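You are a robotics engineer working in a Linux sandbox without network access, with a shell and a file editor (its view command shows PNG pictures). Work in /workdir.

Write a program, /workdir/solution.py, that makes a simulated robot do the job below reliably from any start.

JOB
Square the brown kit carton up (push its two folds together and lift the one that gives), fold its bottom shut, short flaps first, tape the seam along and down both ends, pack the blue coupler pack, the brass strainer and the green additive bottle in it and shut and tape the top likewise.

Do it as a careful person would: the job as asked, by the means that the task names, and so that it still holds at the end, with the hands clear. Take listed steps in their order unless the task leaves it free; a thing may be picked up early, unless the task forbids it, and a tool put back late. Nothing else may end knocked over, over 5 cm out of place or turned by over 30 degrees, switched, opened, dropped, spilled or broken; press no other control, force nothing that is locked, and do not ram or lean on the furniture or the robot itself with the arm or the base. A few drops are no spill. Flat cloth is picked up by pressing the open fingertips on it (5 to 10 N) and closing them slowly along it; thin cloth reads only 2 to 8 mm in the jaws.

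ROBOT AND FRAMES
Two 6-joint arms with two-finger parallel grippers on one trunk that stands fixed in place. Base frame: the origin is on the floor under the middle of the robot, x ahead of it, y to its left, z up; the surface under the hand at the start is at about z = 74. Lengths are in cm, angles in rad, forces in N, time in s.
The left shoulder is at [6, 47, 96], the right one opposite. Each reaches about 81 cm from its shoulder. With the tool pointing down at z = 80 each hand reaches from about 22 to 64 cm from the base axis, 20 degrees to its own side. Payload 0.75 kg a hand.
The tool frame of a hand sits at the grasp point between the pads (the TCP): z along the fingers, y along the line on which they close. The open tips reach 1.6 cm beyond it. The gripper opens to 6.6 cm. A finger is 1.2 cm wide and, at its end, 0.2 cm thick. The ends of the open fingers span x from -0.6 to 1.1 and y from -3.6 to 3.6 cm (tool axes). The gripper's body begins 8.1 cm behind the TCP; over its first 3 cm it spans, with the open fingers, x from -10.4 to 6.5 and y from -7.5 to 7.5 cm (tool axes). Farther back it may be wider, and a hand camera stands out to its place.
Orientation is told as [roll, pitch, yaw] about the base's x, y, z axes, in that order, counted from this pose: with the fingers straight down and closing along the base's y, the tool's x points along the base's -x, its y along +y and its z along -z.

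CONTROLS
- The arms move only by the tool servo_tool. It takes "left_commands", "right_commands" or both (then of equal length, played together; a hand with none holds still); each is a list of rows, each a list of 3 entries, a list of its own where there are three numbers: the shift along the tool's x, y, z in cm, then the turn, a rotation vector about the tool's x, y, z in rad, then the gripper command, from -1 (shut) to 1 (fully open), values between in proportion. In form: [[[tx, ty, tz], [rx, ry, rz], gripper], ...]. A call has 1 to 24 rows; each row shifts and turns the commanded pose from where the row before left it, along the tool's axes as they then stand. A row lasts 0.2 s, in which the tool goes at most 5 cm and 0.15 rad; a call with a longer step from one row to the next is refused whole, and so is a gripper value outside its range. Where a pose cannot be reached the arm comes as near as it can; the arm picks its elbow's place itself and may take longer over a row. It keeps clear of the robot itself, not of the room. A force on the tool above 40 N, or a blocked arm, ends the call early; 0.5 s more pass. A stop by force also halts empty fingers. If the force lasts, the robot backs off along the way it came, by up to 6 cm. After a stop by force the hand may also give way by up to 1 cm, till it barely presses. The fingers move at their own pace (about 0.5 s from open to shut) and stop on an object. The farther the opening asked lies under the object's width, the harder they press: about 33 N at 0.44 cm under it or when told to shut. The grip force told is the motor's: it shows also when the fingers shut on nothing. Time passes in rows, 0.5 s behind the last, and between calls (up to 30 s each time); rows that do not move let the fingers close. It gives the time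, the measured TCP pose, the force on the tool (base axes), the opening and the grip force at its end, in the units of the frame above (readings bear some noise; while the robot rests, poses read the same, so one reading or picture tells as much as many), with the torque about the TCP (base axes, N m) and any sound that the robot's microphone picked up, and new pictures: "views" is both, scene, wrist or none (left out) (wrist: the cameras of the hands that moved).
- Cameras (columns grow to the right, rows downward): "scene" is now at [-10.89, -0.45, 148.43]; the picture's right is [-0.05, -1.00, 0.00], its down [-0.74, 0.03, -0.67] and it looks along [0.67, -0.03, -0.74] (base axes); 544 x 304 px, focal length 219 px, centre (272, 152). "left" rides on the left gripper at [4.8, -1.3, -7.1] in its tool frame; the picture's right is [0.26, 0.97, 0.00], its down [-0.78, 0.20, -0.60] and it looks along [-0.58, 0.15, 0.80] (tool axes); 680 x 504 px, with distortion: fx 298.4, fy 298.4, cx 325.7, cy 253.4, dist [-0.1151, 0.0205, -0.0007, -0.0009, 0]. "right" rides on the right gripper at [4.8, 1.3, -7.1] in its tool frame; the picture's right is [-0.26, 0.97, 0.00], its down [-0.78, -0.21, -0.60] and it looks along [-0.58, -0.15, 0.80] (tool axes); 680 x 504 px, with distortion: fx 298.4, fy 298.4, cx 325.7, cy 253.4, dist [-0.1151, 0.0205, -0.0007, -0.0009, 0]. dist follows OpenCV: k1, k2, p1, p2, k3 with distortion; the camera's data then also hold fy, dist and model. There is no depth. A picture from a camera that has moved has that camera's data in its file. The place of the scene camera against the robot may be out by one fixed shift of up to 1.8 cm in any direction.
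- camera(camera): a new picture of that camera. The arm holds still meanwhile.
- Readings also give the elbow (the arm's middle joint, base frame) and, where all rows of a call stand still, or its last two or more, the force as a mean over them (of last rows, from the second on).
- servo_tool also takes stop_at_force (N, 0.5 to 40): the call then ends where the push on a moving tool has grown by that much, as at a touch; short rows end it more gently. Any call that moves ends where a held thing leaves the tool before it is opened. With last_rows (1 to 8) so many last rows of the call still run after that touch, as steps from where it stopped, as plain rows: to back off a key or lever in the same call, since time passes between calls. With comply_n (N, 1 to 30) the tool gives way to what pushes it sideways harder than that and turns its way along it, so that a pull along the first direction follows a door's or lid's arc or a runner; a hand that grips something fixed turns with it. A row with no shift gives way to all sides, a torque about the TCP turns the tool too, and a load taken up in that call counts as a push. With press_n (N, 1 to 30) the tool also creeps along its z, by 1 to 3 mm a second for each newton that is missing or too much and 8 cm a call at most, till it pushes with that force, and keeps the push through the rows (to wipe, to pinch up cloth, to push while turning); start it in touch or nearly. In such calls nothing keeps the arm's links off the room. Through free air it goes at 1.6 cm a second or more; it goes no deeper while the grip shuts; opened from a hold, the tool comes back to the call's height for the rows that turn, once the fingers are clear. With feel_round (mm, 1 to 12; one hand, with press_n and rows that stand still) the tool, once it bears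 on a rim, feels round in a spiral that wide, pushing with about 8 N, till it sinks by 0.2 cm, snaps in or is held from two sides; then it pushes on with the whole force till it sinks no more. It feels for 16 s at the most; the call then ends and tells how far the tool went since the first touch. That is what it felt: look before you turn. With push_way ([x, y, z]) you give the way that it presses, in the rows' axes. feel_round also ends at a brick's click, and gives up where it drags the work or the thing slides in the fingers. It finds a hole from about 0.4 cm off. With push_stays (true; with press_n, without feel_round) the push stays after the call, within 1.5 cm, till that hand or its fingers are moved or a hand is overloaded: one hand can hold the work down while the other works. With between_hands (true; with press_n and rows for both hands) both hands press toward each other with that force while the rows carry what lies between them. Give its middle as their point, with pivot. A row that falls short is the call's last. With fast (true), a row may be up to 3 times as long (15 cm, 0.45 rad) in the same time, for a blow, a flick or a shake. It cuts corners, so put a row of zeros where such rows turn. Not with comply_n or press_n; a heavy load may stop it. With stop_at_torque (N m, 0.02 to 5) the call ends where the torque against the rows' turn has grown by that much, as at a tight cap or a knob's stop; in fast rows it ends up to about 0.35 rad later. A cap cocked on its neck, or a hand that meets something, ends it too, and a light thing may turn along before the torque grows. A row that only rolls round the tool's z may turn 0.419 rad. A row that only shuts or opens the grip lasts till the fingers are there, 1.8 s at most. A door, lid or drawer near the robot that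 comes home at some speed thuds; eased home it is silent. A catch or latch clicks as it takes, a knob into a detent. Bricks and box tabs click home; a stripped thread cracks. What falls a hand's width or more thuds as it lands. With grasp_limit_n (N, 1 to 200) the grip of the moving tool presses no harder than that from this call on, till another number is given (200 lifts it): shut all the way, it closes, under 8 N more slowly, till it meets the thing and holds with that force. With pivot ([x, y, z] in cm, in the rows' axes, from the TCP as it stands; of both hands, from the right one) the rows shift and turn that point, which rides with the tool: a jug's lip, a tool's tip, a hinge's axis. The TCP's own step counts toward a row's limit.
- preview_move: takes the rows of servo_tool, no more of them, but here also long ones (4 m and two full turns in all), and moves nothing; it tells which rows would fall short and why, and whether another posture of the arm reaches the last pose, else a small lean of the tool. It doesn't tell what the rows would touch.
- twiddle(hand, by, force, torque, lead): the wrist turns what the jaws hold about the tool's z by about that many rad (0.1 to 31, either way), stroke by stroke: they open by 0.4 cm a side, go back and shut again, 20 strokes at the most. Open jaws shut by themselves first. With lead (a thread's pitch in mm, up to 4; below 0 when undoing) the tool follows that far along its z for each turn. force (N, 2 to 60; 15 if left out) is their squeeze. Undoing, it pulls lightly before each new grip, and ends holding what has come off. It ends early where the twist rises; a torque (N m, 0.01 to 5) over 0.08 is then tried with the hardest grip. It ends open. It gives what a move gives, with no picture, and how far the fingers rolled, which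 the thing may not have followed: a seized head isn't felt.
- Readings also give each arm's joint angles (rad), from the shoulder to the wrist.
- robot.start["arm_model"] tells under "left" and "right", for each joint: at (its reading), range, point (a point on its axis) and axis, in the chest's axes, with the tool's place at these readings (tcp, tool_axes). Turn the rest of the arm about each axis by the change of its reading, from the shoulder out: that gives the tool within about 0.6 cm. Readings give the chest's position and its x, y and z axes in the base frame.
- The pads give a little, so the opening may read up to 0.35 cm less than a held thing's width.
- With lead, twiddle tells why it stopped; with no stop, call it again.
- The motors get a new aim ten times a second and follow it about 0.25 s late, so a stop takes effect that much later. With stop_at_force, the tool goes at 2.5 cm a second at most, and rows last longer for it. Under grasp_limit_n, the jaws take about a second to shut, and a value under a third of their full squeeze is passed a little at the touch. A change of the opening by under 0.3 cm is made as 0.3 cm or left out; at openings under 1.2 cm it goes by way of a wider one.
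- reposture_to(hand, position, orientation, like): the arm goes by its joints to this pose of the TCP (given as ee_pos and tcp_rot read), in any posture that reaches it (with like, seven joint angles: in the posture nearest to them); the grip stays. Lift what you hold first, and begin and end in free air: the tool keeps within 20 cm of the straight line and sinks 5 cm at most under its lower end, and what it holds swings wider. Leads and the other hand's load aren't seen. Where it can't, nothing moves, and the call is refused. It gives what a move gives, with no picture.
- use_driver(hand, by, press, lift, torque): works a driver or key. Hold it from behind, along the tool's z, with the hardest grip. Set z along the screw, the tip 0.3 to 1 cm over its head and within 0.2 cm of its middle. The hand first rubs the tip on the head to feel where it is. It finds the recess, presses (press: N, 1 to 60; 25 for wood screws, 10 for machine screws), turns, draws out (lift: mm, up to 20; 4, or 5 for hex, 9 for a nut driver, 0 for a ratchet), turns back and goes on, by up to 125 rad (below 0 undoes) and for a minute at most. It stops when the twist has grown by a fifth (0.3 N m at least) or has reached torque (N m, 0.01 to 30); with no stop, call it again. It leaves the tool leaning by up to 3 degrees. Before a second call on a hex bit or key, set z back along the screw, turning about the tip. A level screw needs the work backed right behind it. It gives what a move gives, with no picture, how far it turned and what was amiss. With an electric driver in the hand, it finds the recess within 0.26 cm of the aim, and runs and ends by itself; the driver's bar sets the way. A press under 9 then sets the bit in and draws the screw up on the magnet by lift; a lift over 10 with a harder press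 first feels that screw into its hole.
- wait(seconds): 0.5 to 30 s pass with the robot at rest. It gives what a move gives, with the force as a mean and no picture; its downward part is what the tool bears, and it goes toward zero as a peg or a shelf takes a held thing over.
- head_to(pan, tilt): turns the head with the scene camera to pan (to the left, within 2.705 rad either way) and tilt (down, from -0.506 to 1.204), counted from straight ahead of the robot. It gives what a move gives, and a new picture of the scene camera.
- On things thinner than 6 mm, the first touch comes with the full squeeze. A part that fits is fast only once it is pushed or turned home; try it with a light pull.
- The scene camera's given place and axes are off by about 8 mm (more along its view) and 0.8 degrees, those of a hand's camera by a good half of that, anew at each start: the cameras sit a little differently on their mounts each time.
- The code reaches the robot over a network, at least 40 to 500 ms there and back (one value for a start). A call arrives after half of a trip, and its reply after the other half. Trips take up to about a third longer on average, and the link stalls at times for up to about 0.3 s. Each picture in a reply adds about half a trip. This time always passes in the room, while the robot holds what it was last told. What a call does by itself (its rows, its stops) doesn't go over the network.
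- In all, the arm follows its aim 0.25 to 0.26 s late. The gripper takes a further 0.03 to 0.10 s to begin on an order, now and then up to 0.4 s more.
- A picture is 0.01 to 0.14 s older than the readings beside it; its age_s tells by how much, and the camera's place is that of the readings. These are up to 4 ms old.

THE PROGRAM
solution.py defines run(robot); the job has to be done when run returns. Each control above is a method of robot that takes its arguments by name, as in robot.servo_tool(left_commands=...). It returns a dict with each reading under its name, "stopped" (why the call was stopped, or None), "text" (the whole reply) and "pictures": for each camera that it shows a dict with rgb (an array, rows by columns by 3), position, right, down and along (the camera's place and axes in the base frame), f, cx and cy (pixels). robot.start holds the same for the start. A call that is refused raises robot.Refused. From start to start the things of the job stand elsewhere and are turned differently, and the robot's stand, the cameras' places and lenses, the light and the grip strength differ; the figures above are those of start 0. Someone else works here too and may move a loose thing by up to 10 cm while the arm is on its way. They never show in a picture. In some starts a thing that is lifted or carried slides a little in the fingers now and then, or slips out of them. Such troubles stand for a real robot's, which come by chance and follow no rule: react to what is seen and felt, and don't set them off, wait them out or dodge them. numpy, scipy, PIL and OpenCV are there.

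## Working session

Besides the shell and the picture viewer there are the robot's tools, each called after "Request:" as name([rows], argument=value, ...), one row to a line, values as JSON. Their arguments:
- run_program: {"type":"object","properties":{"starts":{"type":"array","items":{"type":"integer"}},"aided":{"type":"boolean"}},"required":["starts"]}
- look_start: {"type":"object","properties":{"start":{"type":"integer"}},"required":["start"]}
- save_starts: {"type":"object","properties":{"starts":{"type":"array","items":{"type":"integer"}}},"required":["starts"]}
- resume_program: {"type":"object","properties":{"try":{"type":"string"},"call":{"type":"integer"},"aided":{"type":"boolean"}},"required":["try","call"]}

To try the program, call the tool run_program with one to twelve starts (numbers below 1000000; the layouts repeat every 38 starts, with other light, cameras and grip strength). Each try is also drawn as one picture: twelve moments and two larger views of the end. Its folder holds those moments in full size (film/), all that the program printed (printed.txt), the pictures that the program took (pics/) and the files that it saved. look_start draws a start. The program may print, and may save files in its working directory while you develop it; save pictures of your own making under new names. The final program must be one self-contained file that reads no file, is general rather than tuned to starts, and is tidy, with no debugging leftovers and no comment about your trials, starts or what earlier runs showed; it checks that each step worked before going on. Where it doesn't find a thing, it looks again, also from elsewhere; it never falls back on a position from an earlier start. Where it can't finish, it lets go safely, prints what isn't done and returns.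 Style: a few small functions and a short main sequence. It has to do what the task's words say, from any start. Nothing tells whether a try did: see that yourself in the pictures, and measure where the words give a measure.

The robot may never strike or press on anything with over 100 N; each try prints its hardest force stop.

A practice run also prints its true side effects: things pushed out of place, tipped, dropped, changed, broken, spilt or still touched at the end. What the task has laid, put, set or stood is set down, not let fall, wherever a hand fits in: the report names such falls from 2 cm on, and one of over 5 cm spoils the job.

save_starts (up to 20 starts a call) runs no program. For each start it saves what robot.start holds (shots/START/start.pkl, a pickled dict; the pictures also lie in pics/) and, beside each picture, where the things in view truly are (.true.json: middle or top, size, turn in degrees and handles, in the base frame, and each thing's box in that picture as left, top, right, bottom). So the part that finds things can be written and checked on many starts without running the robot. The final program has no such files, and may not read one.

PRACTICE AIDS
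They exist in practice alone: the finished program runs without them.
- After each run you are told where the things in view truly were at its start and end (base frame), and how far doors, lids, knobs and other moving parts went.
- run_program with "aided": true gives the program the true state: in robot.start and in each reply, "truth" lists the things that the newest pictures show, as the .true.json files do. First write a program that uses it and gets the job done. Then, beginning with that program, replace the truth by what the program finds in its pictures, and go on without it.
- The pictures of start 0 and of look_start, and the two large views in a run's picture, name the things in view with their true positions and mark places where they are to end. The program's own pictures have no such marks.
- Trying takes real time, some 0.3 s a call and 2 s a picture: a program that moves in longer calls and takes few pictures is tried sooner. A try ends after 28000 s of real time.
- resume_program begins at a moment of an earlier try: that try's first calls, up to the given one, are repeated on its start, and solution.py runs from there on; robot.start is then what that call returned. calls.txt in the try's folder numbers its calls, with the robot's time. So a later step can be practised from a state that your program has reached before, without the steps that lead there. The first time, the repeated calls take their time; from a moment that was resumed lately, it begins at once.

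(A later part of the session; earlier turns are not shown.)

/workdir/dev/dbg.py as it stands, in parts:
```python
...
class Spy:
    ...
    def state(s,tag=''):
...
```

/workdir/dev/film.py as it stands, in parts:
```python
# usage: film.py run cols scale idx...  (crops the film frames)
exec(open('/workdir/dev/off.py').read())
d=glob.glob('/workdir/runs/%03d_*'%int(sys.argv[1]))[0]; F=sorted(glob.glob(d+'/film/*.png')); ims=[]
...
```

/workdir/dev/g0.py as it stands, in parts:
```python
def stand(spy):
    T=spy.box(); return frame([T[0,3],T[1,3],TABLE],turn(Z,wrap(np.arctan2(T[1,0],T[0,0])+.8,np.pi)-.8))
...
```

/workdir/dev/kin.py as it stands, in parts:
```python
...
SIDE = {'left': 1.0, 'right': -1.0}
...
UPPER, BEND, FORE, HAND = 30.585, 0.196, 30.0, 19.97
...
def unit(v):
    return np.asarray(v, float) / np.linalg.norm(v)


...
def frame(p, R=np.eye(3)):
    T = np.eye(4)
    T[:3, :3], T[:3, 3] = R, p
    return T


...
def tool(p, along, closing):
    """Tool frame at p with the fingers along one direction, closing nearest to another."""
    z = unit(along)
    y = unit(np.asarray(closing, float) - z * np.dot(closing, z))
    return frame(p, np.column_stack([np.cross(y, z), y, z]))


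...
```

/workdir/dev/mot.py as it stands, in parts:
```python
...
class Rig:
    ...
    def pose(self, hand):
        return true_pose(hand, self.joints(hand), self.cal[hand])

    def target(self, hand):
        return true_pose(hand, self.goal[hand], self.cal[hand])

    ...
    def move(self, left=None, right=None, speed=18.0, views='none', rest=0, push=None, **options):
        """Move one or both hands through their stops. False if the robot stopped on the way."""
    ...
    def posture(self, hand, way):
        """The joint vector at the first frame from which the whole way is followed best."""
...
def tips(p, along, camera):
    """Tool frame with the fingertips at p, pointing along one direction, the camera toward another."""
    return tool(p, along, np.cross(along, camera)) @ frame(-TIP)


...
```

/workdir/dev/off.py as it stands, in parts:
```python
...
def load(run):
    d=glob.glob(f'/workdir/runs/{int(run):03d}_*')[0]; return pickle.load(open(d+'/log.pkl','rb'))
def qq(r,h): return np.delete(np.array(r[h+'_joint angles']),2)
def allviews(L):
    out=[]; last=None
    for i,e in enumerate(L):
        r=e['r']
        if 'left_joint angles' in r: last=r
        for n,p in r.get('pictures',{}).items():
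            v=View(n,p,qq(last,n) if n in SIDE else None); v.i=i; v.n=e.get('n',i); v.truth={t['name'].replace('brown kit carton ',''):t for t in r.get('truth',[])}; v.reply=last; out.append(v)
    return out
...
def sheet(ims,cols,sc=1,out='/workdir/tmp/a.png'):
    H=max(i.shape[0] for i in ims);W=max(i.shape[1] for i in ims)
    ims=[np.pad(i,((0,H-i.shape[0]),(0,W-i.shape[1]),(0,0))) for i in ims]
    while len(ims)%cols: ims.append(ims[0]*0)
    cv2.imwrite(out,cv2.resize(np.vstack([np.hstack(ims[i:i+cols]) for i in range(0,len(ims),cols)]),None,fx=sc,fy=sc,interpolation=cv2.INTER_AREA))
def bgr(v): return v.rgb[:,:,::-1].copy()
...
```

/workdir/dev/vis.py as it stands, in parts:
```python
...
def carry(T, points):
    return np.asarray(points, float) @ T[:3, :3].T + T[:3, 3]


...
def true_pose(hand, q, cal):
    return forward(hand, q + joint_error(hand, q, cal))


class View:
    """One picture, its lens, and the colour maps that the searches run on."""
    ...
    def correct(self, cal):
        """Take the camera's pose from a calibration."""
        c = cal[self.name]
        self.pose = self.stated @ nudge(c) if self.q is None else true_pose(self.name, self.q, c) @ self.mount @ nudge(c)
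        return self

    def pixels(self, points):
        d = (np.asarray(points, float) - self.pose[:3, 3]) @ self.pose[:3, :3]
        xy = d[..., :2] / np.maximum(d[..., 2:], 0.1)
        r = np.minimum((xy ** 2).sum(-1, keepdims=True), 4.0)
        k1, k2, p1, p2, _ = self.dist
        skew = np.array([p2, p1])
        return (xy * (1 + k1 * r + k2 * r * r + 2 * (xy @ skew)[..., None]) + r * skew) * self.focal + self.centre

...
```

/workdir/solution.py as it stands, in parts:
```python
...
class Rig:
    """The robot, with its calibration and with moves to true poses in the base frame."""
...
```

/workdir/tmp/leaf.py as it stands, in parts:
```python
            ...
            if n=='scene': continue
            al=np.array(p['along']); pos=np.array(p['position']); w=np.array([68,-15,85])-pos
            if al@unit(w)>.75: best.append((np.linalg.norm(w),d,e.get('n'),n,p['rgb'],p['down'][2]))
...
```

Request:
resume_program(try="048_start19", call=145, aided=true)

```text
start 19: the program ran to its end; ended at 364 s after 20 calls; force stops 0; side effects: none; picture: runs/050_start19/film.png
truly, at the start (base frame, cm): brown kit carton middle [40.0, -7.5, 74.2], turned -90.0 degrees; blue coupler pack middle [53.9, 27.3, 75.7], turned -37.0 degrees; brown kit carton inside top [35.0, -7.5, 81.8], turned -90.0 degrees; brass strainer middle [57.4, 8.2, 75.2], turned 121.0 degrees; green additive bottle middle [30.4, 18.5, 77.9], turned 127.0 degrees; brown kit carton left bottom flap middle [31.0, -4.0, 74.8], turned to 0.0 degrees (shut 90.0, open 0.0); brown kit carton front bottom flap middle [30.6, -7.5, 74.2], turned to 0.0 degrees (shut 90.0, open 0.0); brown kit carton back bottom flap middle [30.6, -22.5, 75.1], turned to 0.0 degrees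 (shut 90.0, open 0.0); brown kit carton left wall middle [40.0, -4.0, 74.8], turned to 2.0 degrees (shut 90.0, open 0.0); brown kit carton back wall middle [40.0, -22.5, 75.1], turned to 178.0 degrees (shut 90.0, open 0.0); brown kit carton left top flap middle [49.0, -4.0, 74.8], turned to 0.0 degrees (shut 90.0, open 0.0); brown kit carton front top flap middle [49.4, -7.5, 74.2], turned to 0.0 degrees (shut 90.0, open 0.0); brown kit carton back top flap middle [49.4, -22.5, 75.1], turned to 0.0 degrees (shut 90.0, open 0.0)
truly, at the end (base frame, cm): brown kit carton middle [35.2, -10.5, 79.7], turned 161.0 degrees; blue coupler pack middle [53.9, 27.3, 75.7], turned -37.0 degrees; brass strainer middle [57.4, 8.2, 75.2], turned 121.0 degrees; green additive bottle middle [27.7, 21.8, 77.9], turned 117.0 degrees; brown kit carton back wall middle [39.6, 4.2, 79.7], turned to 92.5 degrees (shut 90.0, open 0.0); brown kit carton front top flap middle [35.2, -10.5, 89.1], turned to 0.3 degrees (shut 90.0, open 0.0); brown kit carton back top flap middle [39.6, 4.2, 89.1], turned to 0.4 degrees (shut 90.0, open 0.0); brown kit carton front bottom flap middle [36.4, -6.9, 74.2], turned to 90.3 degrees (shut 90.0, open 0.0); brown kit carton back bottom flap middle [38.3, 0.6, 74.2], turned to 90.3 degrees (shut 90.0, open 0.0); brown kit carton left bottom flap middle [44.3, -5.7, 74.6], turned to 90.2 degrees (shut 90.0, open 0.0); brown kit carton right wall middle [26.8, 0.5, 79.7], turned to 87.5 degrees (shut 90.0, open 0.0); brown kit carton left wall middle [48.0, -6.8, 79.7], turned to 87.5 degrees (shut 90.0, open 0.0); brown kit carton right top flap middle [26.8, 0.5, 88.7], turned to 0.4 degrees (shut 90.0, open 0.0); brown kit carton left top flap middle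 [48.0, -6.8, 88.7], turned to -0.2 degrees (shut 90.0, open 0.0); red tape gun middle [42.3, -50.7, 76.9], turned 7.0 degrees; leaflet middle [77.9, -15.0, 87.3], turned -90.0 degrees
truly, parts that move: brown kit carton left bottom flap turns from 90 (shut) to 0 (open) degrees: 0 at the start, 0 to 93.4 on the way, 90.2 at the end; brown kit carton front bottom flap turns from 90 (shut) to 0 (open) degrees: 0 at the start, 0 to 90.3 on the way, 90.3 at the end; brown kit carton back bottom flap turns from 90 (shut) to 0 (open) degrees: 0 at the start, 0 to 90.4 on the way, 90.3 at the end; brown kit carton left wall turns from 90 (shut) to 0 (open) degrees: 2 at the start, 2 to 87.5 on the way, 87.5 at the end; brown kit carton back wall turns from 90 (shut) to 0 (open) degrees: 178 at the start, 92.5 to 178 on the way, 92.5 at the end; brown kit carton left top flap turns from 90 (shut) to 0 (open) degrees: 0 at the start, -0.2 to 0 on the way, -0.2 at the end; brown kit carton front top flap turns from 90 (shut) to 0 (open) degrees: 0 at the start, 0 to 0.7 on the way, 0.3 at the end; brown kit carton back top flap turns from 90 (shut) to 0 (open) degrees: 0 at the start, 0 to 0.8 on the way, 0.4 at the end
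151 gun back bab=90 frb=90 gun[42.3, -50.7, 76.9] y7 t0 leb=93 lew=87 riw=87 ton[37.2, -14.0, 87.1] y-26 t90 |l [ 43.6   9.4 105.2] e[-0.1 -0.  -0.2] F[ 6. -4.  1.] w6.58 |r [ 37.8 -52.2  91.6] e[ 0.1 -0.1  0.1] F[-0.  1. -3.] w6.60
156 [-0.4   0.06 -0.97] [-0.   -0.04 -1.  ] [np.float64(0.008), np.float64(-0.002)] [[12.7, 5.4, -1.2], [-4.8, -7.3, -7.2]]
157 [-0.21  0.05 -0.89] [-0.   -0.03 -1.  ] [np.float64(0.008), np.float64(0.003)] [[11.3, 4.3, -0.7], [-4.4, -5.8, -6.9]]
158 [-0.13  0.15 -1.02] [ 0.   -0.05 -1.  ] [np.float64(0.004), np.float64(0.001)] [[11.6, 4.1, -2.2], [-3.2, -5.4, -4.4]]
159 [ 0.13  0.17 -1.09] [ 0.01 -0.07 -1.  ] [np.float64(0.006), np.float64(0.002)] [[12.4, 4.2, -4.0], [-5.3, -7.1, -2.6]]
160 [-0.07  0.34 -0.96] [ 0.02 -0.05 -1.  ] [np.float64(0.006), np.float64(0.007)] [[9.4, 9.3, -1.7], [-9.4, -11.4, 4.9]]
161 [ 0.26  0.23 -0.79] [ 0.01 -0.06 -1.  ] [np.float64(0.005), np.float64(0.0)] [[9.0, 9.0, -4.8], [-7.1, -12.0, 3.7]]
162 [ 0.1   0.18 -0.74] [ 0.01 -0.07 -1.  ] [np.float64(0.005), np.float64(0.001)] [[3.8, 12.7, -1.3], [-6.4, -12.9, 4.3]]
163 [ 0.01  0.03 -0.82] [ 0.01 -0.06 -1.  ] [np.float64(0.007), np.float64(0.005)] [[-0.2, 15.1, -0.1], [-5.9, -13.7, 3.5]]
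164 [-0.08  0.06 -0.91] [ 0.01 -0.07 -1.  ] [np.float64(0.0), np.float64(0.001)] [[-0.9, 13.1, 0.5], [-5.5, -11.3, 5.2]]
165 rel bab=90 frb=90 gun[42.3, -50.7, 76.9] y7 t0 leb=90 lew=87 riw=87 ton[35.2, -10.5, 79.7] y161 t90 |l [41.9  8.3 81.6] e[-0.2  0.1 -0.1] F[ 4. -2. -4.] w6.58 |r [ 33.4 -14.1  81.7] e[-0.1 -0.  -0. ] F[2. 2. 1.] w6.60
```

```bash
cd /workdir
cat > dev/e23.py <<'E'
def main(rig,spy):
    U=stand(spy); rim=11.3
    rig.move(**{h:frame(22*Z)@rig.target(h)@frame(-4*Z) for h in SIDE})
    eye=np.array([32,8,112.])
    rig.move(left=rig.posture('left',[tool(eye,-Y,X)@inv(tool([4.8,-1.3,-7.1],[-.2,.05,1],Y))]),right=rig.posture('right',[tool([32,-22,101],-Z,Y)]),views='wrist',rest=2)
    rig.move(right=rig.posture('right',[tool([32,-22,101],-Z,-X)]),left=rig.goal['left'],views='wrist',rest=2)
    rig.move(right=rig.posture('right',[tool([32,-8,112],Y,-X)]),left=rig.goal['left'],views='wrist',rest=2)
    def fl(h,a,r=5.,up=0):
        s=SIDE[h]; l=np.radians(np.interp(a,[0,100],[12,62])); a=np.radians(a)
        e=np.array([0,s*np.sin(a),np.cos(a)]); n=np.array([0,-s*np.cos(a),np.sin(a)])
        return U@tips(s*7.68*Y+r*e+.6*n+(rim+up)*Z,[0,-s*np.tan(l),-1],[0,s,-1])
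    rig.move(**{h:rig.posture(h,[frame(4*SIDE[h]*U[:3,1])@fl(h,45,up=10),fl(h,90)]) for h in SIDE})
    def f0(h,y,z): s=SIDE[h]; return U@tips([0,s*y,rim+z],[0,-s*np.tan(np.radians(33)),-1],[0,s,-1])
    rig.move(speed=8,**{h:[f0(h,5.8,9),f0(h,5.8,6),f0(h,8.5,5)] for h in SIDE}); spy.state('in')
    for a in (80,100):
        rig.move(speed=6,rest=1,views='scene',**{h:[fl(h,b) for b in (50,65,a)] for h in SIDE}); spy.state(a)
        rig.move(speed=6,rest=1,views='scene',**{h:[fl(h,50),f0(h,7,6)] for h in SIDE}); spy.state('rel')
    rig.move(views='both',**{h:f0(h,14,14) for h in SIDE}); spy.state('rel')
E
./mk -r 50 165 g0 e23 | grep -E "WARN|dry|Trace|Stuck|^left|^right"
```

```text
dry ok
```

Request:
resume_program(try="050_start19", call=165, aided=true)

```text
start 19: the program ran to its end; ended at 407 s after 12 calls; force stops 0; side effects: none; picture: runs/051_start19/film.png
truly, at the start (base frame, cm): brown kit carton middle [40.0, -7.5, 74.2], turned -90.0 degrees; blue coupler pack middle [53.9, 27.3, 75.7], turned -37.0 degrees; brown kit carton inside top [35.0, -7.5, 81.8], turned -90.0 degrees; brass strainer middle [57.4, 8.2, 75.2], turned 121.0 degrees; green additive bottle middle [30.4, 18.5, 77.9], turned 127.0 degrees; brown kit carton left bottom flap middle [31.0, -4.0, 74.8], turned to 0.0 degrees (shut 90.0, open 0.0); brown kit carton front bottom flap middle [30.6, -7.5, 74.2], turned to 0.0 degrees (shut 90.0, open 0.0); brown kit carton back bottom flap middle [30.6, -22.5, 75.1], turned to 0.0 degrees (shut 90.0, open 0.0); brown kit carton left wall middle [40.0, -4.0, 74.8], turned to 2.0 degrees (shut 90.0, open 0.0); brown kit carton back wall middle [40.0, -22.5, 75.1], turned to 178.0 degrees (shut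 90.0, open 0.0); brown kit carton left top flap middle [49.0, -4.0, 74.8], turned to 0.0 degrees (shut 90.0, open 0.0); brown kit carton front top flap middle [49.4, -7.5, 74.2], turned to 0.0 degrees (shut 90.0, open 0.0); brown kit carton back top flap middle [49.4, -22.5, 75.1], turned to 0.0 degrees (shut 90.0, open 0.0)
truly, at the end (base frame, cm): brown kit carton middle [35.2, -10.3, 79.7], turned 161.0 degrees; blue coupler pack middle [53.9, 27.3, 75.7], turned -37.0 degrees; brass strainer middle [57.4, 8.2, 75.2], turned 121.0 degrees; green additive bottle middle [27.7, 21.8, 77.9], turned 117.0 degrees; brown kit carton back top flap middle [40.5, 7.1, 87.9], turned to -47.2 degrees (shut 90.0, open 0.0); brown kit carton front top flap middle [34.3, -13.1, 87.8], turned to -49.5 degrees (shut 90.0, open 0.0); brown kit carton right top flap middle [26.9, 0.7, 88.7], turned to 0.4 degrees (shut 90.0, open 0.0); brown kit carton left top flap middle [48.0, -6.6, 88.7], turned to -0.2 degrees (shut 90.0, open 0.0); brown kit carton back wall middle [39.6, 4.4, 79.7], turned to 92.5 degrees (shut 90.0, open 0.0); brown kit carton right wall middle [26.8, 0.7, 79.7], turned to 87.5 degrees (shut 90.0, open 0.0); brown kit carton left wall middle [48.0, -6.6, 79.7], turned to 87.5 degrees (shut 90.0, open 0.0); brown kit carton back bottom flap middle [38.4, 0.8, 74.2], turned to 90.3 degrees (shut 90.0, open 0.0); brown kit carton front bottom flap middle [36.5, -6.7, 74.2], turned to 90.3 degrees (shut 90.0, open 0.0); brown kit carton right bottom flap middle [30.5, -0.4, 74.6], turned to 90.8 degrees (shut 90.0, open 0.0); brown kit carton left bottom flap middle [44.3, -5.5, 74.6], turned to 90.1 degrees (shut 90.0, open 0.0); red tape gun middle [42.3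, -50.7, 76.9], turned 7.0 degrees
truly, parts that move: brown kit carton left bottom flap turns from 90 (shut) to 0 (open) degrees: 0 at the start, 0 to 90.2 on the way, 90.1 at the end; brown kit carton front bottom flap turns from 90 (shut) to 0 (open) degrees: 0 at the start, 0 to 90.3 on the way, 90.3 at the end; brown kit carton back bottom flap turns from 90 (shut) to 0 (open) degrees: 0 at the start, 0 to 90.4 on the way, 90.3 at the end; brown kit carton left wall turns from 90 (shut) to 0 (open) degrees: 2 at the start, 2 to 87.5 on the way, 87.5 at the end; brown kit carton back wall turns from 90 (shut) to 0 (open) degrees: 178 at the start, 92.5 to 178 on the way, 92.5 at the end; brown kit carton left top flap turns from 90 (shut) to 0 (open) degrees: 0 at the start, -0.2 to 0 on the way, -0.2 at the end; brown kit carton front top flap turns from 90 (shut) to 0 (open) degrees: 0 at the start, -96.8 to 0.7 on the way, -49.5 at the end; brown kit carton back top flap turns from 90 (shut) to 0 (open) degrees: 0 at the start, -92.4 to 0.8 on the way, -47.2 at the end
172 in bab=90 bat=-15 frb=90 frt=-16 gun[42.3, -50.7, 76.9] y7 t0 leb=90 lew=87 riw=87 ton[35.2, -10.5, 79.7] y161 t90 |l [40.6  5.  93.8] e[-0.2 -0.5  1.9] F[ 3. -6.  8.] w6.58 |r [ 35.2 -11.3  93.3] e[0.2 0.5 1.5] F[3. 6. 8.] w6.58
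173 80 bab=90 bat=-71 frb=90 frt=-76 gun[42.3, -50.7, 76.9] y7 t0 leb=90 lew=87 riw=87 ton[35.2, -10.5, 79.7] y161 t90 |l [42.2  9.4 89. ] e[-0.1 -0.3  1.1] F[-0. -2.  7.] w6.58 |r [ 33.6 -15.8  88.4] e[0.1 0.2 0.4] F[-0.  2.  6.] w6.60
174 rel bab=90 bat=-35 frb=90 frt=-38 gun[42.3, -50.7, 76.9] y7 t0 leb=90 lew=87 riw=87 ton[35.2, -10.5, 79.7] y161 t90 |l [40.4  4.1 93.2] e[0.  0.1 0.4] F[-4.  4. -1.] w6.58 |r [ 35.5 -10.5  92.7] e[ 0.1 -0.2 -0.1] F[-2. -2.  1.] w6.60
175 100 bab=90 bat=-92 frb=90 frt=-96 gun[42.3, -50.7, 76.9] y7 t0 leb=90 lew=87 riw=87 ton[35.2, -10.3, 79.7] y161 t90 |l [42.4 10.  86.8] e[-0.  -0.1  0.8] F[-0. -0.  6.] w6.58 |r [ 33.5 -16.3  86.4] e[0.1 0.1 0.4] F[0. 1. 6.] w6.60
176 rel bab=90 bat=-47 frb=90 frt=-49 gun[42.3, -50.7, 76.9] y7 t0 leb=90 lew=87 riw=87 ton[35.2, -10.3, 79.7] y161 t90 |l [40.3  4.1 93.1] e[-0.   0.   0.3] F[-5.  4. -1.] w6.58 |r [ 35.5 -10.6  92.7] e[ 0.1 -0.2 -0.1] F[-1. -4.  0.] w6.60
177 rel bab=90 bat=-47 frb=90 frt=-49 gun[42.3, -50.7, 76.9] y7 t0 leb=90 lew=87 rib=90 riw=87 ton[35.2, -10.3, 79.7] y161 t90 |l [ 42.6  10.6 100.8] e[-0. -0. -0.] F[ 0.  0. -2.] w6.58 |r [ 33.1 -16.9 100.8] e[-0.   0.1  0. ] F[ 3.  2. -1.] w6.60
```

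```bash
cd /workdir
cat > tmp/hand.py <<'E'
exec(open('/workdir/dev/off.py').read())
L=load(51); cal=L[1]['rig']['cal']; ims=[]
V=[v.correct(cal) for v in allviews(L) if v.name=='left' and v.i>0][:3]
for v,(a,b,c0) in zip(V,((0,2,0),(1,2,0),(0,1,-9))):
    T=true_pose('right',qq(v.reply,'right'),cal['right']); k=20
    ra=np.arange(-14,10,1/k); rb=np.arange(-26,4,1/k) if b==2 else np.arange(-15,15,1/k)
    A,B=np.meshgrid(ra,rb); P=np.full(A.shape+(3,),float(c0)); P[...,a]=A; P[...,b]=B
    p=v.pixels(carry(T,P)).astype(np.float32); im=cv2.remap(bgr(v),p[...,0],p[...,1],cv2.INTER_CUBIC); im=(255*(im/255)**.55).astype(np.uint8)
    for x in range(-14,10,2):
        cv2.putText(im,str(x),(int((x+14)*k)-5,12),0,.4,(0,0,255),1)
        for y in range(int(rb[0]),int(rb[-1])):
            if y%2==0: cv2.circle(im,(int((x+14)*k),int((y-rb[0])*k)),1,(0,255,255),-1); cv2.putText(im,str(y),(0,int((y-rb[0])*k)+4),0,.4,(0,0,255),1)
    print(carry(inv(T),v.pose[:3,3])); ims.append(im)
sheet(ims,3)
E
python3 tmp/hand.py
```

```text
[ -0.7   30.2  -11.24]
[-30.14  -0.68 -11.35]
[-0.17 -0.55 16.5 ]
```

View /workdir/tmp/a.png

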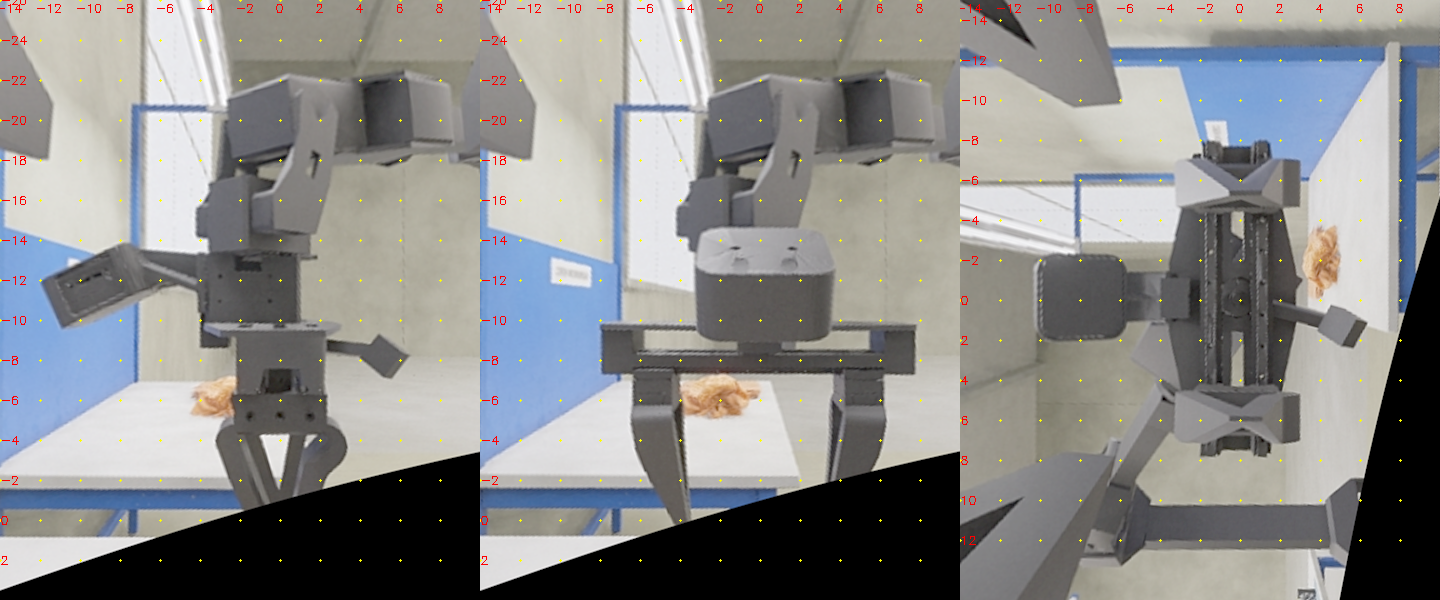

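```bash
cd /workdir
cat > tmp/x.py <<'E'
exec(open('/workdir/dev/off.py').read())
for run in (36,42):
  for e in load(run)[1:]:
    t={t['name'].replace('brown kit carton ',''):t for t in e['r']['truth']}
    if 95<e['n']<112 and 'brown kit carton' in t:
        c=t['brown kit carton']; print(run,e['n'],c['centre'],c['yaw'],c['tilt'],{k[:2]:v['now'] for k,v in t.items() if 'bottom' in k})
best={}
for d in sorted(glob.glob('runs/*')):
    try: L=pickle.load(open(d+'/log.pkl','rb'))
    except Exception as ex: continue
    for e in L:
        for n,p in e['r'].get('pictures',{}).items():
            if n=='scene': continue
            for t in e['r'].get('truth',[]):
                if t['name'].split()[0] in('blue','brass','green'):
                    w=t['centre']-np.array(p['position'])
                    if unit(w)@p['along']>.8 and unit(w)@p['down']<0: best.setdefault(t['name'],{})[round(np.linalg.norm(w))]=(n,p,t,d)
ims=[]
for k,b in best.items():
    for dist in sorted(b)[:5]:
        n,p,t,d=b[dist]; v=View('scene',p,None); u=v.pixels(t['centre']); w=int(5500/dist)
        ims.append(cv2.resize(cv2.getRectSubPix(bgr(v),(w,w),tuple(u)),(260,260),interpolation=cv2.INTER_CUBIC))
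sheet(ims,5)
E
python3 tmp/x.py
```

```text
36 96 [33.0, -10.9, 87.1] -60.0 90 {'ri': 159.4, 'le': 163.2, 'ba': -0.0, 'fr': 0.4}
36 97 [33.0, -10.9, 87.2] -60.0 90 {'ri': 159.4, 'le': 162.0, 'ba': -0.0, 'fr': 0.4}
36 98 [33.0, -10.9, 87.2] -60.0 90 {'ri': 159.4, 'le': 161.5, 'ba': -0.0, 'fr': 0.4}
36 99 [33.7, -12.8, 87.6] -24.0 90 {'ri': 160.6, 'le': 160.9, 'ba': -0.0, 'fr': 0.4}
36 100 [33.8, -13.0, 87.1] -23.0 90 {'ri': 113.4, 'le': 119.8, 'ba': -0.0, 'fr': 0.4}
36 101 [33.8, -13.0, 87.1] -23.0 90 {'ri': 94.0, 'le': 93.5, 'ba': -0.0, 'fr': 0.4}
36 102 [33.8, -13.0, 87.1] -23.0 90 {'ri': 94.0, 'le': 93.5, 'ba': -0.0, 'fr': 0.4}
36 103 [33.8, -13.0, 87.1] -23.0 90 {'fr': 0.4, 'ba': -0.0, 'le': 93.5, 'ri': 94.0}
36 104 [33.8, -13.0, 87.1] -23.0 90 {'fr': 0.4, 'ba': -0.0, 'le': 93.5, 'ri': 94.0}
36 105 [33.8, -13.0, 87.1] -23.0 90 {'fr': 0.5, 'ba': 8.7, 'ri': 94.0, 'le': 93.4}
36 106 [32.9, -11.3, 87.1] -31.0 90 {'fr': 10.3, 'ba': 14.2, 'le': 93.4, 'ri': 93.9}
36 107 [33.8, -9.6, 87.1] -36.0 90 {'fr': 12.6, 'ba': 51.6, 'le': 93.4, 'ri': 93.9}
36 108 [35.0, -7.9, 87.1] -36.0 90 {'fr': 0.9, 'le': 93.4, 'ba': 56.4, 'ri': 93.9}
36 109 [35.1, -7.9, 87.1] -35.0 90 {'fr': -3.0, 'le': 93.4, 'ba': 59.9, 'ri': 93.9}
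36 110 [35.2, -8.0, 87.1] -35.0 90 {'fr': -2.6, 'le': 93.4, 'ba': 60.5, 'ri': 93.9}
42 102 [33.8, -13.0, 87.1] -23.0 90 {'le': 93.5, 'ri': 94.0, 'ba': -0.0, 'fr': 0.4}
42 103 [37.2, -13.6, 87.1] -34.0 90 {'fr': 0.4, 'le': 93.5, 'ba': -0.0, 'ri': 94.0}
42 104 [37.2, -13.6, 87.1] -34.0 90 {'fr': 0.4, 'ba': -0.0, 'le': 93.5, 'ri': 94.0}
42 105 [37.0, -14.1, 87.1] -31.0 90 {'fr': 0.4, 'ba': 0.1, 'le': 93.5, 'ri': 94.0}
42 106 [37.3, -14.3, 87.1] -28.0 90 {'fr': 27.7, 'ba': 28.2, 'le': 93.5, 'ri': 94.0}
42 107 [37.2, -14.5, 87.1] -28.0 90 {'le': 93.5, 'fr': 89.6, 'ba': 86.6, 'ri': 94.0}
42 108 [37.3, -14.4, 87.1] -28.0 90 {'le': 93.5, 'fr': 90.4, 'ba': 89.4, 'ri': 94.0}
42 109 [37.3, -14.4, 87.1] -28.0 90 {'le': 93.5, 'fr': 90.4, 'ba': 89.8, 'ri': 94.0}
42 110 [37.2, -14.4, 87.2] -27.0 90 {'le': 93.5, 'ba': 90.1, 'fr': 90.4, 'ri': 94.0}
42 111 [37.2, -14.3, 87.2] -27.0 90 {'le': 93.5, 'ba': 90.4, 'fr': 90.4, 'ri': 94.0}
```

View /workdir/tmp/a.png

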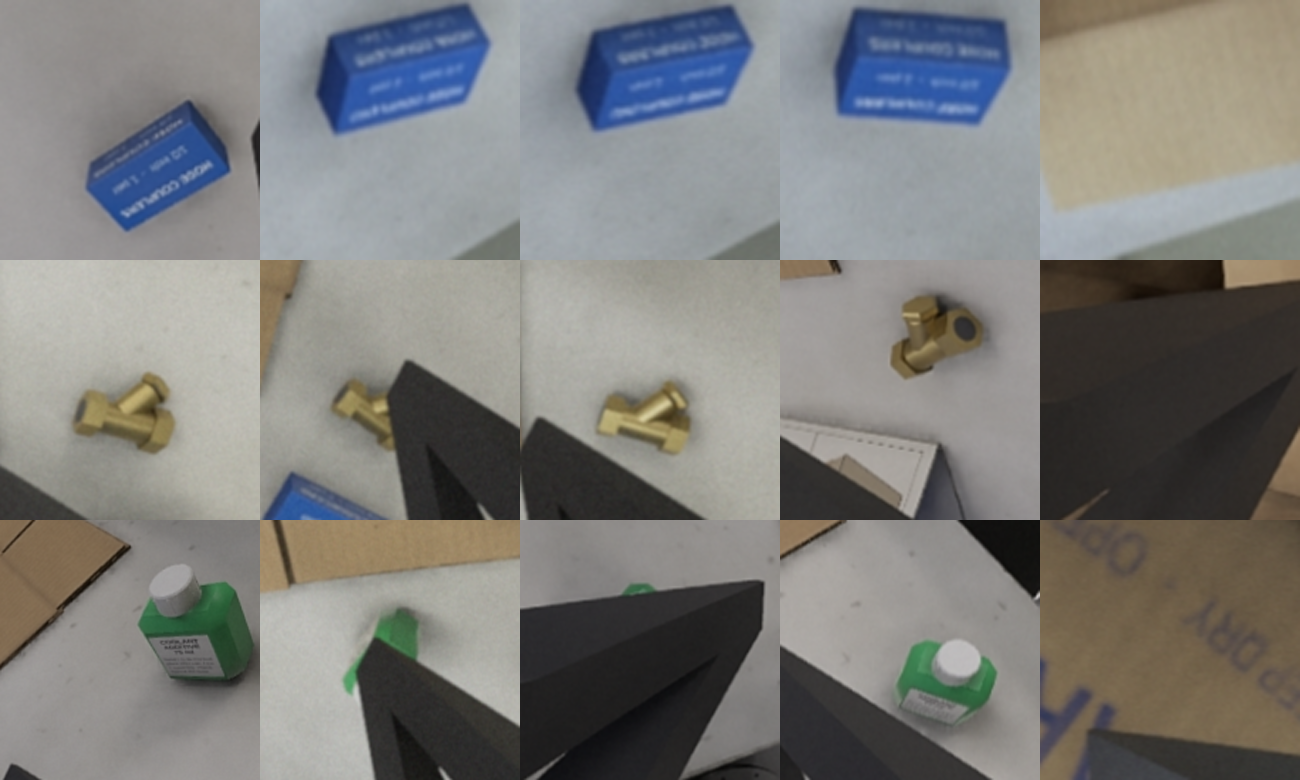

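```bash
cd /workdir
cat dev/e9.py; echo; head -14 dev/e6.py; cat dev/BASE; grep -h "pinch" -A1 runs/036_start19/printed.txt | cut -c1-250; cut -c1-200 runs/025_start19/printed.txt; cut -c1-200 runs/023_start19/printed.txt | head -8; sed -n '/^def main/,/^RESUME/p' runs/023_start19/solution.py | cut -c1-220 | head -24
```

```text
def clasp(T,h,gap,y,z):
    s=-SIDE[h]; return T@tips([s*(11.36+gap),y,z],[-s,0,-.8*T[2,2]],-Z)
def main(rig,spy):
    T0=spy.box(); print(T0)
    rig.grip.update(left=1,right=1)
    y0=np.arctan2(T0[1,0],T0[0,0]); y1=-np.pi/4
    def at(t,z): return frame(np.r_[T0[:2,3]*(1-t)+t*np.array([41,-10]),TABLE+z],turn(Z,y0+(y1-y0)*t**3)@turn(X,-np.pi/2*(1+t)))
    way=[at(0,15)]+[at(t,17.5) for t in (.2,.3,.4,.5,.6,.75,.88)]+[at(1,15),at(1,13.3)]
    rig.move(**{h:rig.posture(h,[frame(6*Z)@clasp(T0,h,5,-1.3,0)]+[clasp(T,h,0,-1.3,0) for T in [T0]+way]) for h in SIDE})
    rig.move(speed=8,**{h:[clasp(T0,h,3,-1.3,0),clasp(T0,h,0,-1.3,0)] for h in SIDE}); spy.state('touch')
    sq=lambda T,f:{h:SIDE[h]*f*T[:3,0] for h in SIDE}
    rig.move(speed=.3,push=sq(T0,12),views='scene',**{h:clasp(T0,h,-.1,-1.3,0) for h in SIDE}); spy.state('sq')
    for T in [at(0,10)]+way[:-1]:
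        rig.move(speed=10,push=sq(T,12),**{h:clasp(T,h,-.1,-1.3,0) for h in SIDE}); spy.state('flip')
        if T[2,3]>88 and spy.box()[2,3]<83: return
    T=way[-1]
    rig.move(speed=4,rest=1,**{h:clasp(T,h,-.1,-1.3,0) for h in SIDE}); spy.state('down'); print(spy.box())
    rig.move(speed=4,push=sq(T,0),views='scene',**{h:clasp(T,h,3,-1.3,0) for h in SIDE}); spy.state('rel'); T=spy.box(); print(T)
    U=frame([T[0,3],T[1,3],TABLE+13.15+5.2],turn(Z,np.arctan2(T[1,0],T[0,0])))
    def fl(h,a,r):
        s=-SIDE[h]; lean=np.radians(np.interp(a,[0,90,145],[60,35,22])); a=np.radians(a)
        e=np.array([-s*np.sin(a),0,np.cos(a)]); n=np.array([s*np.cos(a),0,np.sin(a)])
        return U@tips(s*11.18*X+r*e+.6*n,[-s*np.sin(lean),0,-np.cos(lean)],Z)
    rig.grip.update(left=-.3,right=-.3)
    rig.move(**{h:[fl(h,-40,5),fl(h,-10,5)] for h in SIDE})
    rig.move(speed=6,views='scene',rest=1,**{h:[fl(h,a,4.5) for a in (15,40,65,90)] for h in SIDE}); spy.state(90)
    rig.move(speed=6,views='scene',rest=1,**{h:[fl(h,a,4.5) for a in (65,40,20)] for h in SIDE}); spy.state('rel')
    rig.move(speed=6,views='both',rest=1,**{h:[fl(h,a,r) for a,r in ((40,4.5),(65,4.5),(90,4.2),(115,3.7),(140,3.2))] for h in SIDE}); spy.state(140)
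    rig.move(speed=6,views='both',rest=1,**{h:[fl(h,a,4.) for a in (115,90,65,40)] for h in SIDE}); spy.state('rel')

def main(rig,spy):
    def FF():
        t=spy.truth['back wall']; a=np.array(t['axis']); yaw=np.arctan2(a[1],a[0])+np.pi/2
        R=turn(Z,yaw); p=np.array(t['pivot'])-26*R[:,0]; return frame([p[0]+.5,p[1],TABLE],R)
    F=FF()
    def P(p,lean,s):
        a=np.radians(lean); return F@tool(p,[s*np.sin(a),0,-np.cos(a)],-X)@frame([-0.3,0,-1.6])
    rig.grip.update(left=-1,right=1)
    rig.move(right=[P([9,0,5],0,1),P([9,0,1.8],0,1)],left=P([-14,0,14],10,1),speed=12); rig.trim('right')
    rig.move(right=P([9,0,.75],0,1),speed=2,rest=1); spy.state('press')
    rig.move(right=P([7,5,.75],0,1),speed=4,rest=1); spy.state('drag')
    rig.move(right=P([7,5,8],0,1),speed=8,rest=1,views='both'); spy.state('up'); rig.grip['right']=-1
    at=lambda h:carry(inv(F)@rig.pose(h),[.3,0,1.6])
    for ll,rl in [(22,22),(27,27),(17,17)]:
kin vis mot cal
98 pinch frt=1 leb=161 lew=88 rib=159 riw=88 ton[33.0, -10.9, 87.2] y-60 t90 |l [35.4  2.4 92.1] e[0. 0. 0.] F[ 0.  2. -1.] w0.99 |r [ 45.7 -16.4  91.8] e[0. 0. 0.] F[4. 3. 0.] w1.06
[3.9, 6.3]
60 90 lew=91 riw=91 ton[40.4, -3.2, 75.5] y-89 t7 |l [41.1  8.9 77.7] e[ 0.   0.4 -0.3] F[-1.  2.  1.] w0.00 |r [ 41.8 -16.6  90.5] e[ 0.3 -0.3  0.2] F[-0. -2. -2.] w0.00
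61 110 lew=109 riw=109 ton[40.4, -4.3, 76.1] y-88 t10 |l [41.4  7.8 78.9] e[ 0.3  0.3 -0. ] F[-4.  7.  2.] w0.00 |r [ 41.7 -13.6  90.4] e[0.3 0.1 0.9] F[-4. -4.  6.] w0.00
62 left off lew=99 riw=99 ton[40.3, -4.1, 74.2] y-88 t0 |l [40.9 26.3 91.1] e[ 0.1  0.1 -0. ] F[-1.  0. -4.] w0.00 |r [ 41.7 -13.5  90.5] e[0.3 0.2 0.9] F[-4. -1.  6.] w0.00
63 140 lew=135 riw=135 ton[40.4, -6.0, 74.2] y-89 t0 |l [40.9 26.3 91.3] e[0.1 0.1 0.1] F[ 1.  0. -3.] w0.00 |r [41.7 -7.1 86.5] e[0.4 0.1 1.2] F[-4. -6.  9.] w0.00
64 125 lew=124 riw=124 ton[40.4, -6.8, 74.2] y-89 t0 |l [41.  26.3 91.3] e[0.2 0.1 0.2] F[ 0. -1. -2.] w0.00 |r [ 41.3 -10.1  88.3] e[-0.1 -0.2  0.1] F[4. 3. 1.] w0.00
65 110 lew=108 riw=108 ton[40.4, -6.8, 74.2] y-89 t0 |l [41.  26.3 91.4] e[0.2 0.1 0.2] F[ 1. -1. -2.] w0.00 |r [ 41.5 -13.9  89.9] e[ 0.1 -0.2 -0. ] F[ 4.  1. -1.] w0.00
66 100 lew=98 riw=98 ton[40.4, -6.8, 74.2] y-89 t0 |l [41.  26.3 91.4] e[0.3 0.1 0.3] F[ 2. -0. -3.] w0.00 |r [ 41.5 -16.5  90.4] e[-0.  -0.2 -0.1] F[ 4.  3. -2.] w0.00
67 70 lew=81 riw=81 ton[40.4, -6.8, 74.2] y-89 t0 |l [41.1 26.4 91.5] e[0.3 0.2 0.3] F[ 1. -1. -2.] w0.00 |r [ 41.7 -24.7  89.9] e[ 0.  -0.2 -0. ] F[-0.  2.  1.] w0.00
68 rel lew=81 riw=81 ton[40.4, -6.8, 74.2] y-89 t0 |l [41.1 26.4 91.6] e[0.4 0.1 0.5] F[ 2. -1. -2.] w0.00 |r [ 41.7 -30.6  90.8] e[-0.  -0.2  0.1] F[ 2.  1. -0.] w0.00
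70 wait lew=81 riw=81 ton[40.4, -6.8, 74.2] y-89 t0 |l [41.2 26.4 91.8] e[0.4 0.1 0.7] F[ 1. -1.  0.] w0.00 |r [ 41.6 -30.7  90.8] e[-0.2 -0.3  0.2] F[-0. -0. -1.] w0.00
60 90 lew=90 riw=90 ton[40.5, 2.0, 75.3] y-89 t5 |l [41.1 14.1 77.4] e[ 0.1  0.3 -0. ] F[0. 1. 1.] w0.00 |r [ 41.6 -11.7  90. ] e[ 0.1 -0.3  0.2] F[-3. -4.  2.] w0.00
61 rel lew=32 riw=32 ton[40.5, 0.8, 74.2] y-89 t0 |l [41.  14.1 77.4] e[ 0.   0.2 -0. ] F[-0.  0.  1.] w0.00 |r [ 41.4 -23.5  92. ] e[-0.2 -0.1  0.1] F[ 3.  1. -2.] w0.00
62 wait lew=32 riw=32 ton[40.5, 0.8, 74.2] y-89 t0 |l [40.9 14.1 77.2] e[-0.1  0.3 -0.2] F[0. 0. 0.] w0.00 |r [ 41.3 -23.6  92.1] e[-0.3 -0.2  0.2] F[ 1.  1. -2.] w0.00
64 110 lew=27 riw=27 ton[40.5, 2.5, 74.2] y-89 t0 |l [40.9 14.8 77.3] e[-0.1  0.1 -0.1] F[ 3. -1. -3.] w0.00 |r [41.3 -7.4 87.5] e[-0.  -0.1  0.3] F[-2. -1.  1.] w0.00
65 rel lew=27 riw=27 ton[40.5, 2.5, 74.2] y-89 t0 |l [40.8 14.9 77.3] e[-0.1  0.1 -0.1] F[ 2. -1. -3.] w0.00 |r [ 41.4 -18.4  86.1] e[-0.1 -0.2  0.2] F[ 1. -1.  1.] w0.00
67 wait lew=27 riw=27 ton[40.5, 2.5, 74.2] y-89 t0 |l [40.9 14.9 77.7] e[-0.1  0.1  0.3] F[ 1. -1. -1.] w0.00 |r [ 41.2 -18.5  85.8] e[-0.3 -0.3 -0.1] F[0. 0. 0.] w0.00
def main(rig,spy):
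    def FF():
        t=spy.truth['brown kit carton']; return frame([t['centre'][0]+.5,t['centre'][1],TABLE],turn(Z,np.radians(t['yaw'])))
    spy.camera(camera='scene'); F=FF()
    def P(p,lean,s):
        a=np.radians(lean); return F@tool(p,[s*np.sin(a),0,-np.cos(a)],-X)@frame(-TIP)
    def R(th,s=0,o=.1):
        a=np.radians(th); lam=np.interp(th,[10,50],[36,70])
        e=np.array([np.cos(a),0,np.sin(a)]); n=np.array([np.sin(a),0,-np.cos(a)])
        return P([11,0,.3]+(15-s)*e+o*n,lam,-1)
    def Lf(th):
        z=np.interp(th,[60,90],[.45,2.5]); return P([np.interp(th,[10,60],[-10.7,-11.4])+min(0,z/np.tan(np.radians(th))),0,z],np.interp(th,[60,90],[38,56]),1)
    sq=lambda f:{'left':f*F[:3,0],'right':-f*F[:3,0]}
    rig.move(left=[Lf(t) for t in (45,60,75,90)],right=[R(t) for t in (45,60,75,90)],speed=5,rest=1,push=sq(0),views='scene'); spy.state(90)
    rig.move(right=[R(90,-1.5,1.5),R(90,-2,12)],speed=4,rest=8,views='scene'); spy.state('rel')
    rig.reply=spy.wait(seconds=10); spy.state('wait')
    rig.move(right=[R(50,3,4)]+[R(t,2,.4) for t in (60,75,90,110)],left=[Lf(t) for t in (90,90,90,90,110)],speed=6,rest=3,views='scene'); spy.state(110)
    rig.move(right=[R(t,2,.4) for t in (90,75,60)],speed=4,rest=8,views='scene'); spy.state('rel')
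    rig.reply=spy.wait(seconds=20); spy.camera(camera='scene'); spy.state('wait')
RESUME=b'gASV1QUAAAAAAABLOn2UKIwDY2FslH2UKIwFc2NlbmWUjBZudW1weS5fY29yZS5tdWx0aWFycmF5lIwMX3JlY29uc3RydWN0lJOUjAVudW1weZSMB25kYXJyYXmUk5RLAIWUQwFilIeUUpQoSwFLBoWUaAeMBWR0eXBllJOUjAJmOJSJiIeUUpQoSwOMATyUTk5OSv////9K/////0s
```

```bash
cd /workdir && sed -n '/^def main/,/^RESUME/p' runs/022_start19/solution.py | grep -v ^RESUME | cut -c1-220; cut -c1-170 runs/022_start19/printed.txt | head -5; cut -c1-230 runs/021_start19/printed.txt;  cut -c1-230 runs/020_start19/printed.txt | tail -8
```

```text
def main(rig,spy):
    def FF():
        t=spy.truth['brown kit carton']; return frame([t['centre'][0]+.5,t['centre'][1],TABLE],turn(Z,np.radians(t['yaw'])))
    spy.camera(camera='scene'); F=FF()
    def P(p,lean,s):
        a=np.radians(lean); return F@tool(p,[s*np.sin(a),0,-np.cos(a)],-X)@frame(-TIP)
    def R(th):
        a=np.radians(th); lam=np.interp(th,[10,50],[36,70]); s=np.interp(th,[25,60],[0,2.]); o=np.interp(th,[10,40],[-.1,.4])
        e=np.array([np.cos(a),0,np.sin(a)]); n=np.array([np.sin(a),0,-np.cos(a)])
        return P([11,0,.3]+(15-s)*e+o*n,lam,-1)
    def Lf(th):
        z=np.interp(th,[60,90],[.45,2.5]); return P([np.interp(th,[10,60],[-10.7,-11.4])+min(0,z/np.tan(np.radians(th))),0,z],np.interp(th,[60,90],[38,56]),1)
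    sq=lambda f:{'left':f*F[:3,0],'right':-f*F[:3,0]}
    last=7
    for th,f in ((14,20),(25,12),(40,6),(60,3),(90,1)):
        ths=np.linspace(last,th,5)[1:]; last=th
        rig.move(left=[Lf(t) for t in ths],right=[R(t) for t in ths],speed=4,rest=1,push=sq(f),views='scene'); spy.state(th)
    rig.move(right=[R(t) for t in (80,70,60,50)],speed=4,rest=3,push=sq(0)); spy.state('back50')
    rig.move(right=[R(t) for t in (60,75,90,105)],left=[Lf(t) for t in (90,90,90,105)],speed=5,rest=3,views='scene'); spy.state(105)
    rig.move(right=[R(t) for t in (90,75,60,50)],speed=4,rest=3); spy.state('back50')
    rig.reply=spy.wait(seconds=10); spy.camera(camera='scene'); spy.state('wait')
56 14 lew=16 riw=16 ton[40.5, 0.4, 74.3] y-90 t1 |l [41.4 12.1 75.9] e[ 0.4 -0.2  0.2] F[-1. 22.  1.] w0.00 |r [ 40.8 -26.   79.5] e[-0.2  0.1  0.3] F[  2. -21.   1.] w0.
57 25 lew=26 riw=26 ton[40.3, 0.5, 74.3] y-90 t0 |l [41.  12.3 75.7] e[ 0.  -0.1 -0. ] F[ 2.  9. -2.] w0.00 |r [ 40.9 -25.1  82. ] e[-0.1  0.3  0.4] F[  3. -10.  -0.] w0.
58 40 lew=37 riw=37 ton[40.4, 1.1, 74.2] y-89 t0 |l [41.1 12.9 75.5] e[ 0.1  0.3 -0.2] F[ 4.  7. -2.] w0.00 |r [ 41.1 -23.2  84.1] e[ 0.1 -0.2  0.3] F[ -3. -12.   5.] w0.
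59 60 lew=57 riw=57 ton[40.6, 1.3, 74.2] y-88 t0 |l [41.1 13.2 75.5] e[ 0.1  0.3 -0.2] F[ 3.  4. -4.] w0.00 |r [ 41.7 -19.2  87.5] e[ 0.7 -0.4  1.6] F[ -3. -10.  10.] w0.
60 90 lew=92 riw=92 ton[40.7, 1.3, 75.3] y-88 t6 |l [41.  13.4 77.3] e[-0.   0.2 -0.1] F[1. 1. 0.] w0.00 |r [ 41.5 -12.2  89.8] e[0.5 0.2 2. ] F[-4. -4. 15.] w0.00
54 36 36 0.7 22 [0.3  0.79 0.28 0.83] [(4.3, 75.4), (7.0, 76.1)] [-11.21   0.35   0.49] [25.39 -0.14  1.95] [-26.  -1.  -2.] [24.  2. -2.]
63 36 36 0.5 22 [0.26 0.59 0.32 0.71] [(4.0, 75.3), (6.8, 76.0)] [-11.3    0.36   0.42] [25.34 -0.05  1.94] [-24.   0.  -4.] [23.  3. -2.]
74 36 36 0.9 22 [0.3  0.96 0.28 1.01] [(2.0, 75.5), (2.0, 76.1)] [-11.26   0.28   0.46] [25.41 -0.11  2.14] [-25.   1.  -4.] [23.  2. -2.]
86 36 36 0.7 14 [0.29 0.71 0.28 0.85] [(2.1, 75.5), (2.1, 76.1)] [-11.19   0.26   0.4 ] [25.43 -0.1   1.95] [-14.   2.  -5.] [14.  3. -3.]
95 36 28 0.75 22 [0.26 0.81 0.25 0.98] [(3.9, 75.3), (6.3, 76.0)] [-11.4    0.35   0.35] [25.28  0.14  2.03] [-24.  -0.  -2.] [23.  4. -2.]
107 30 32 0.7 28 [0.28 0.75 0.32 0.92] [(4.3, 75.4), (6.6, 75.9)] [-11.28   0.45   0.46] [25.42 -0.26  1.9 ] [-30.   1.  -4.] [28.  0. -1.]
121 42 42 0.65 22 [0.83 1.19 0.77 1.31] [(2.0, 75.6), (2.0, 76.2)] [-8.49  0.21  1.58] [28.12  0.52  2.21] [-17.   1.  -3.] [15.  2. -3.]
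23 34 27 22 [0.31 0.62 0.28 0.64] [(4.3, 75.5), (5.9, 75.9)] [-11.28   0.16   0.37] [25.34 -0.1   1.77] [-24.  -1.  -1.] [22.  2. -2.]
32 40 27 22 [0.28 0.34 0.29 0.31] [(2.0, 75.4), (2.0, 76.1)] [-11.16   0.36   0.52] [25.48 -0.17  1.46] [-24.  -1.  -3.] [23.  3. -4.]
42 36 22 22 [0.28 0.34 0.27 0.39] [(2.0, 75.4), (2.0, 76.0)] [-11.15   0.23   0.35] [25.59  0.08  1.4 ] [-25.   0.  -3.] [24.  3. -2.]
53 36 31 22 [0.32 0.41 0.27 0.34] [(2.0, 75.4), (2.0, 76.0)] [-11.16   0.13   0.4 ] [25.44 -0.27  1.32] [-24.   2.  -4.] [23.  3. -3.]
65 36 26 12 [0.31 0.4  0.31 0.25] [(2.0, 75.4), (2.0, 76.0)] [-11.1    0.2    0.42] [25.55 -0.24  1.39] [-11.   2.  -3.] [ 9.  3. -3.]
75 36 17 22 [0.24 0.38 0.27 0.35] [(2.0, 75.2), (2.0, 76.0)] [-11.36   0.21   0.33] [25.31  0.33  1.49] [-26.   0.  -3.] [24.  2. -3.]
```

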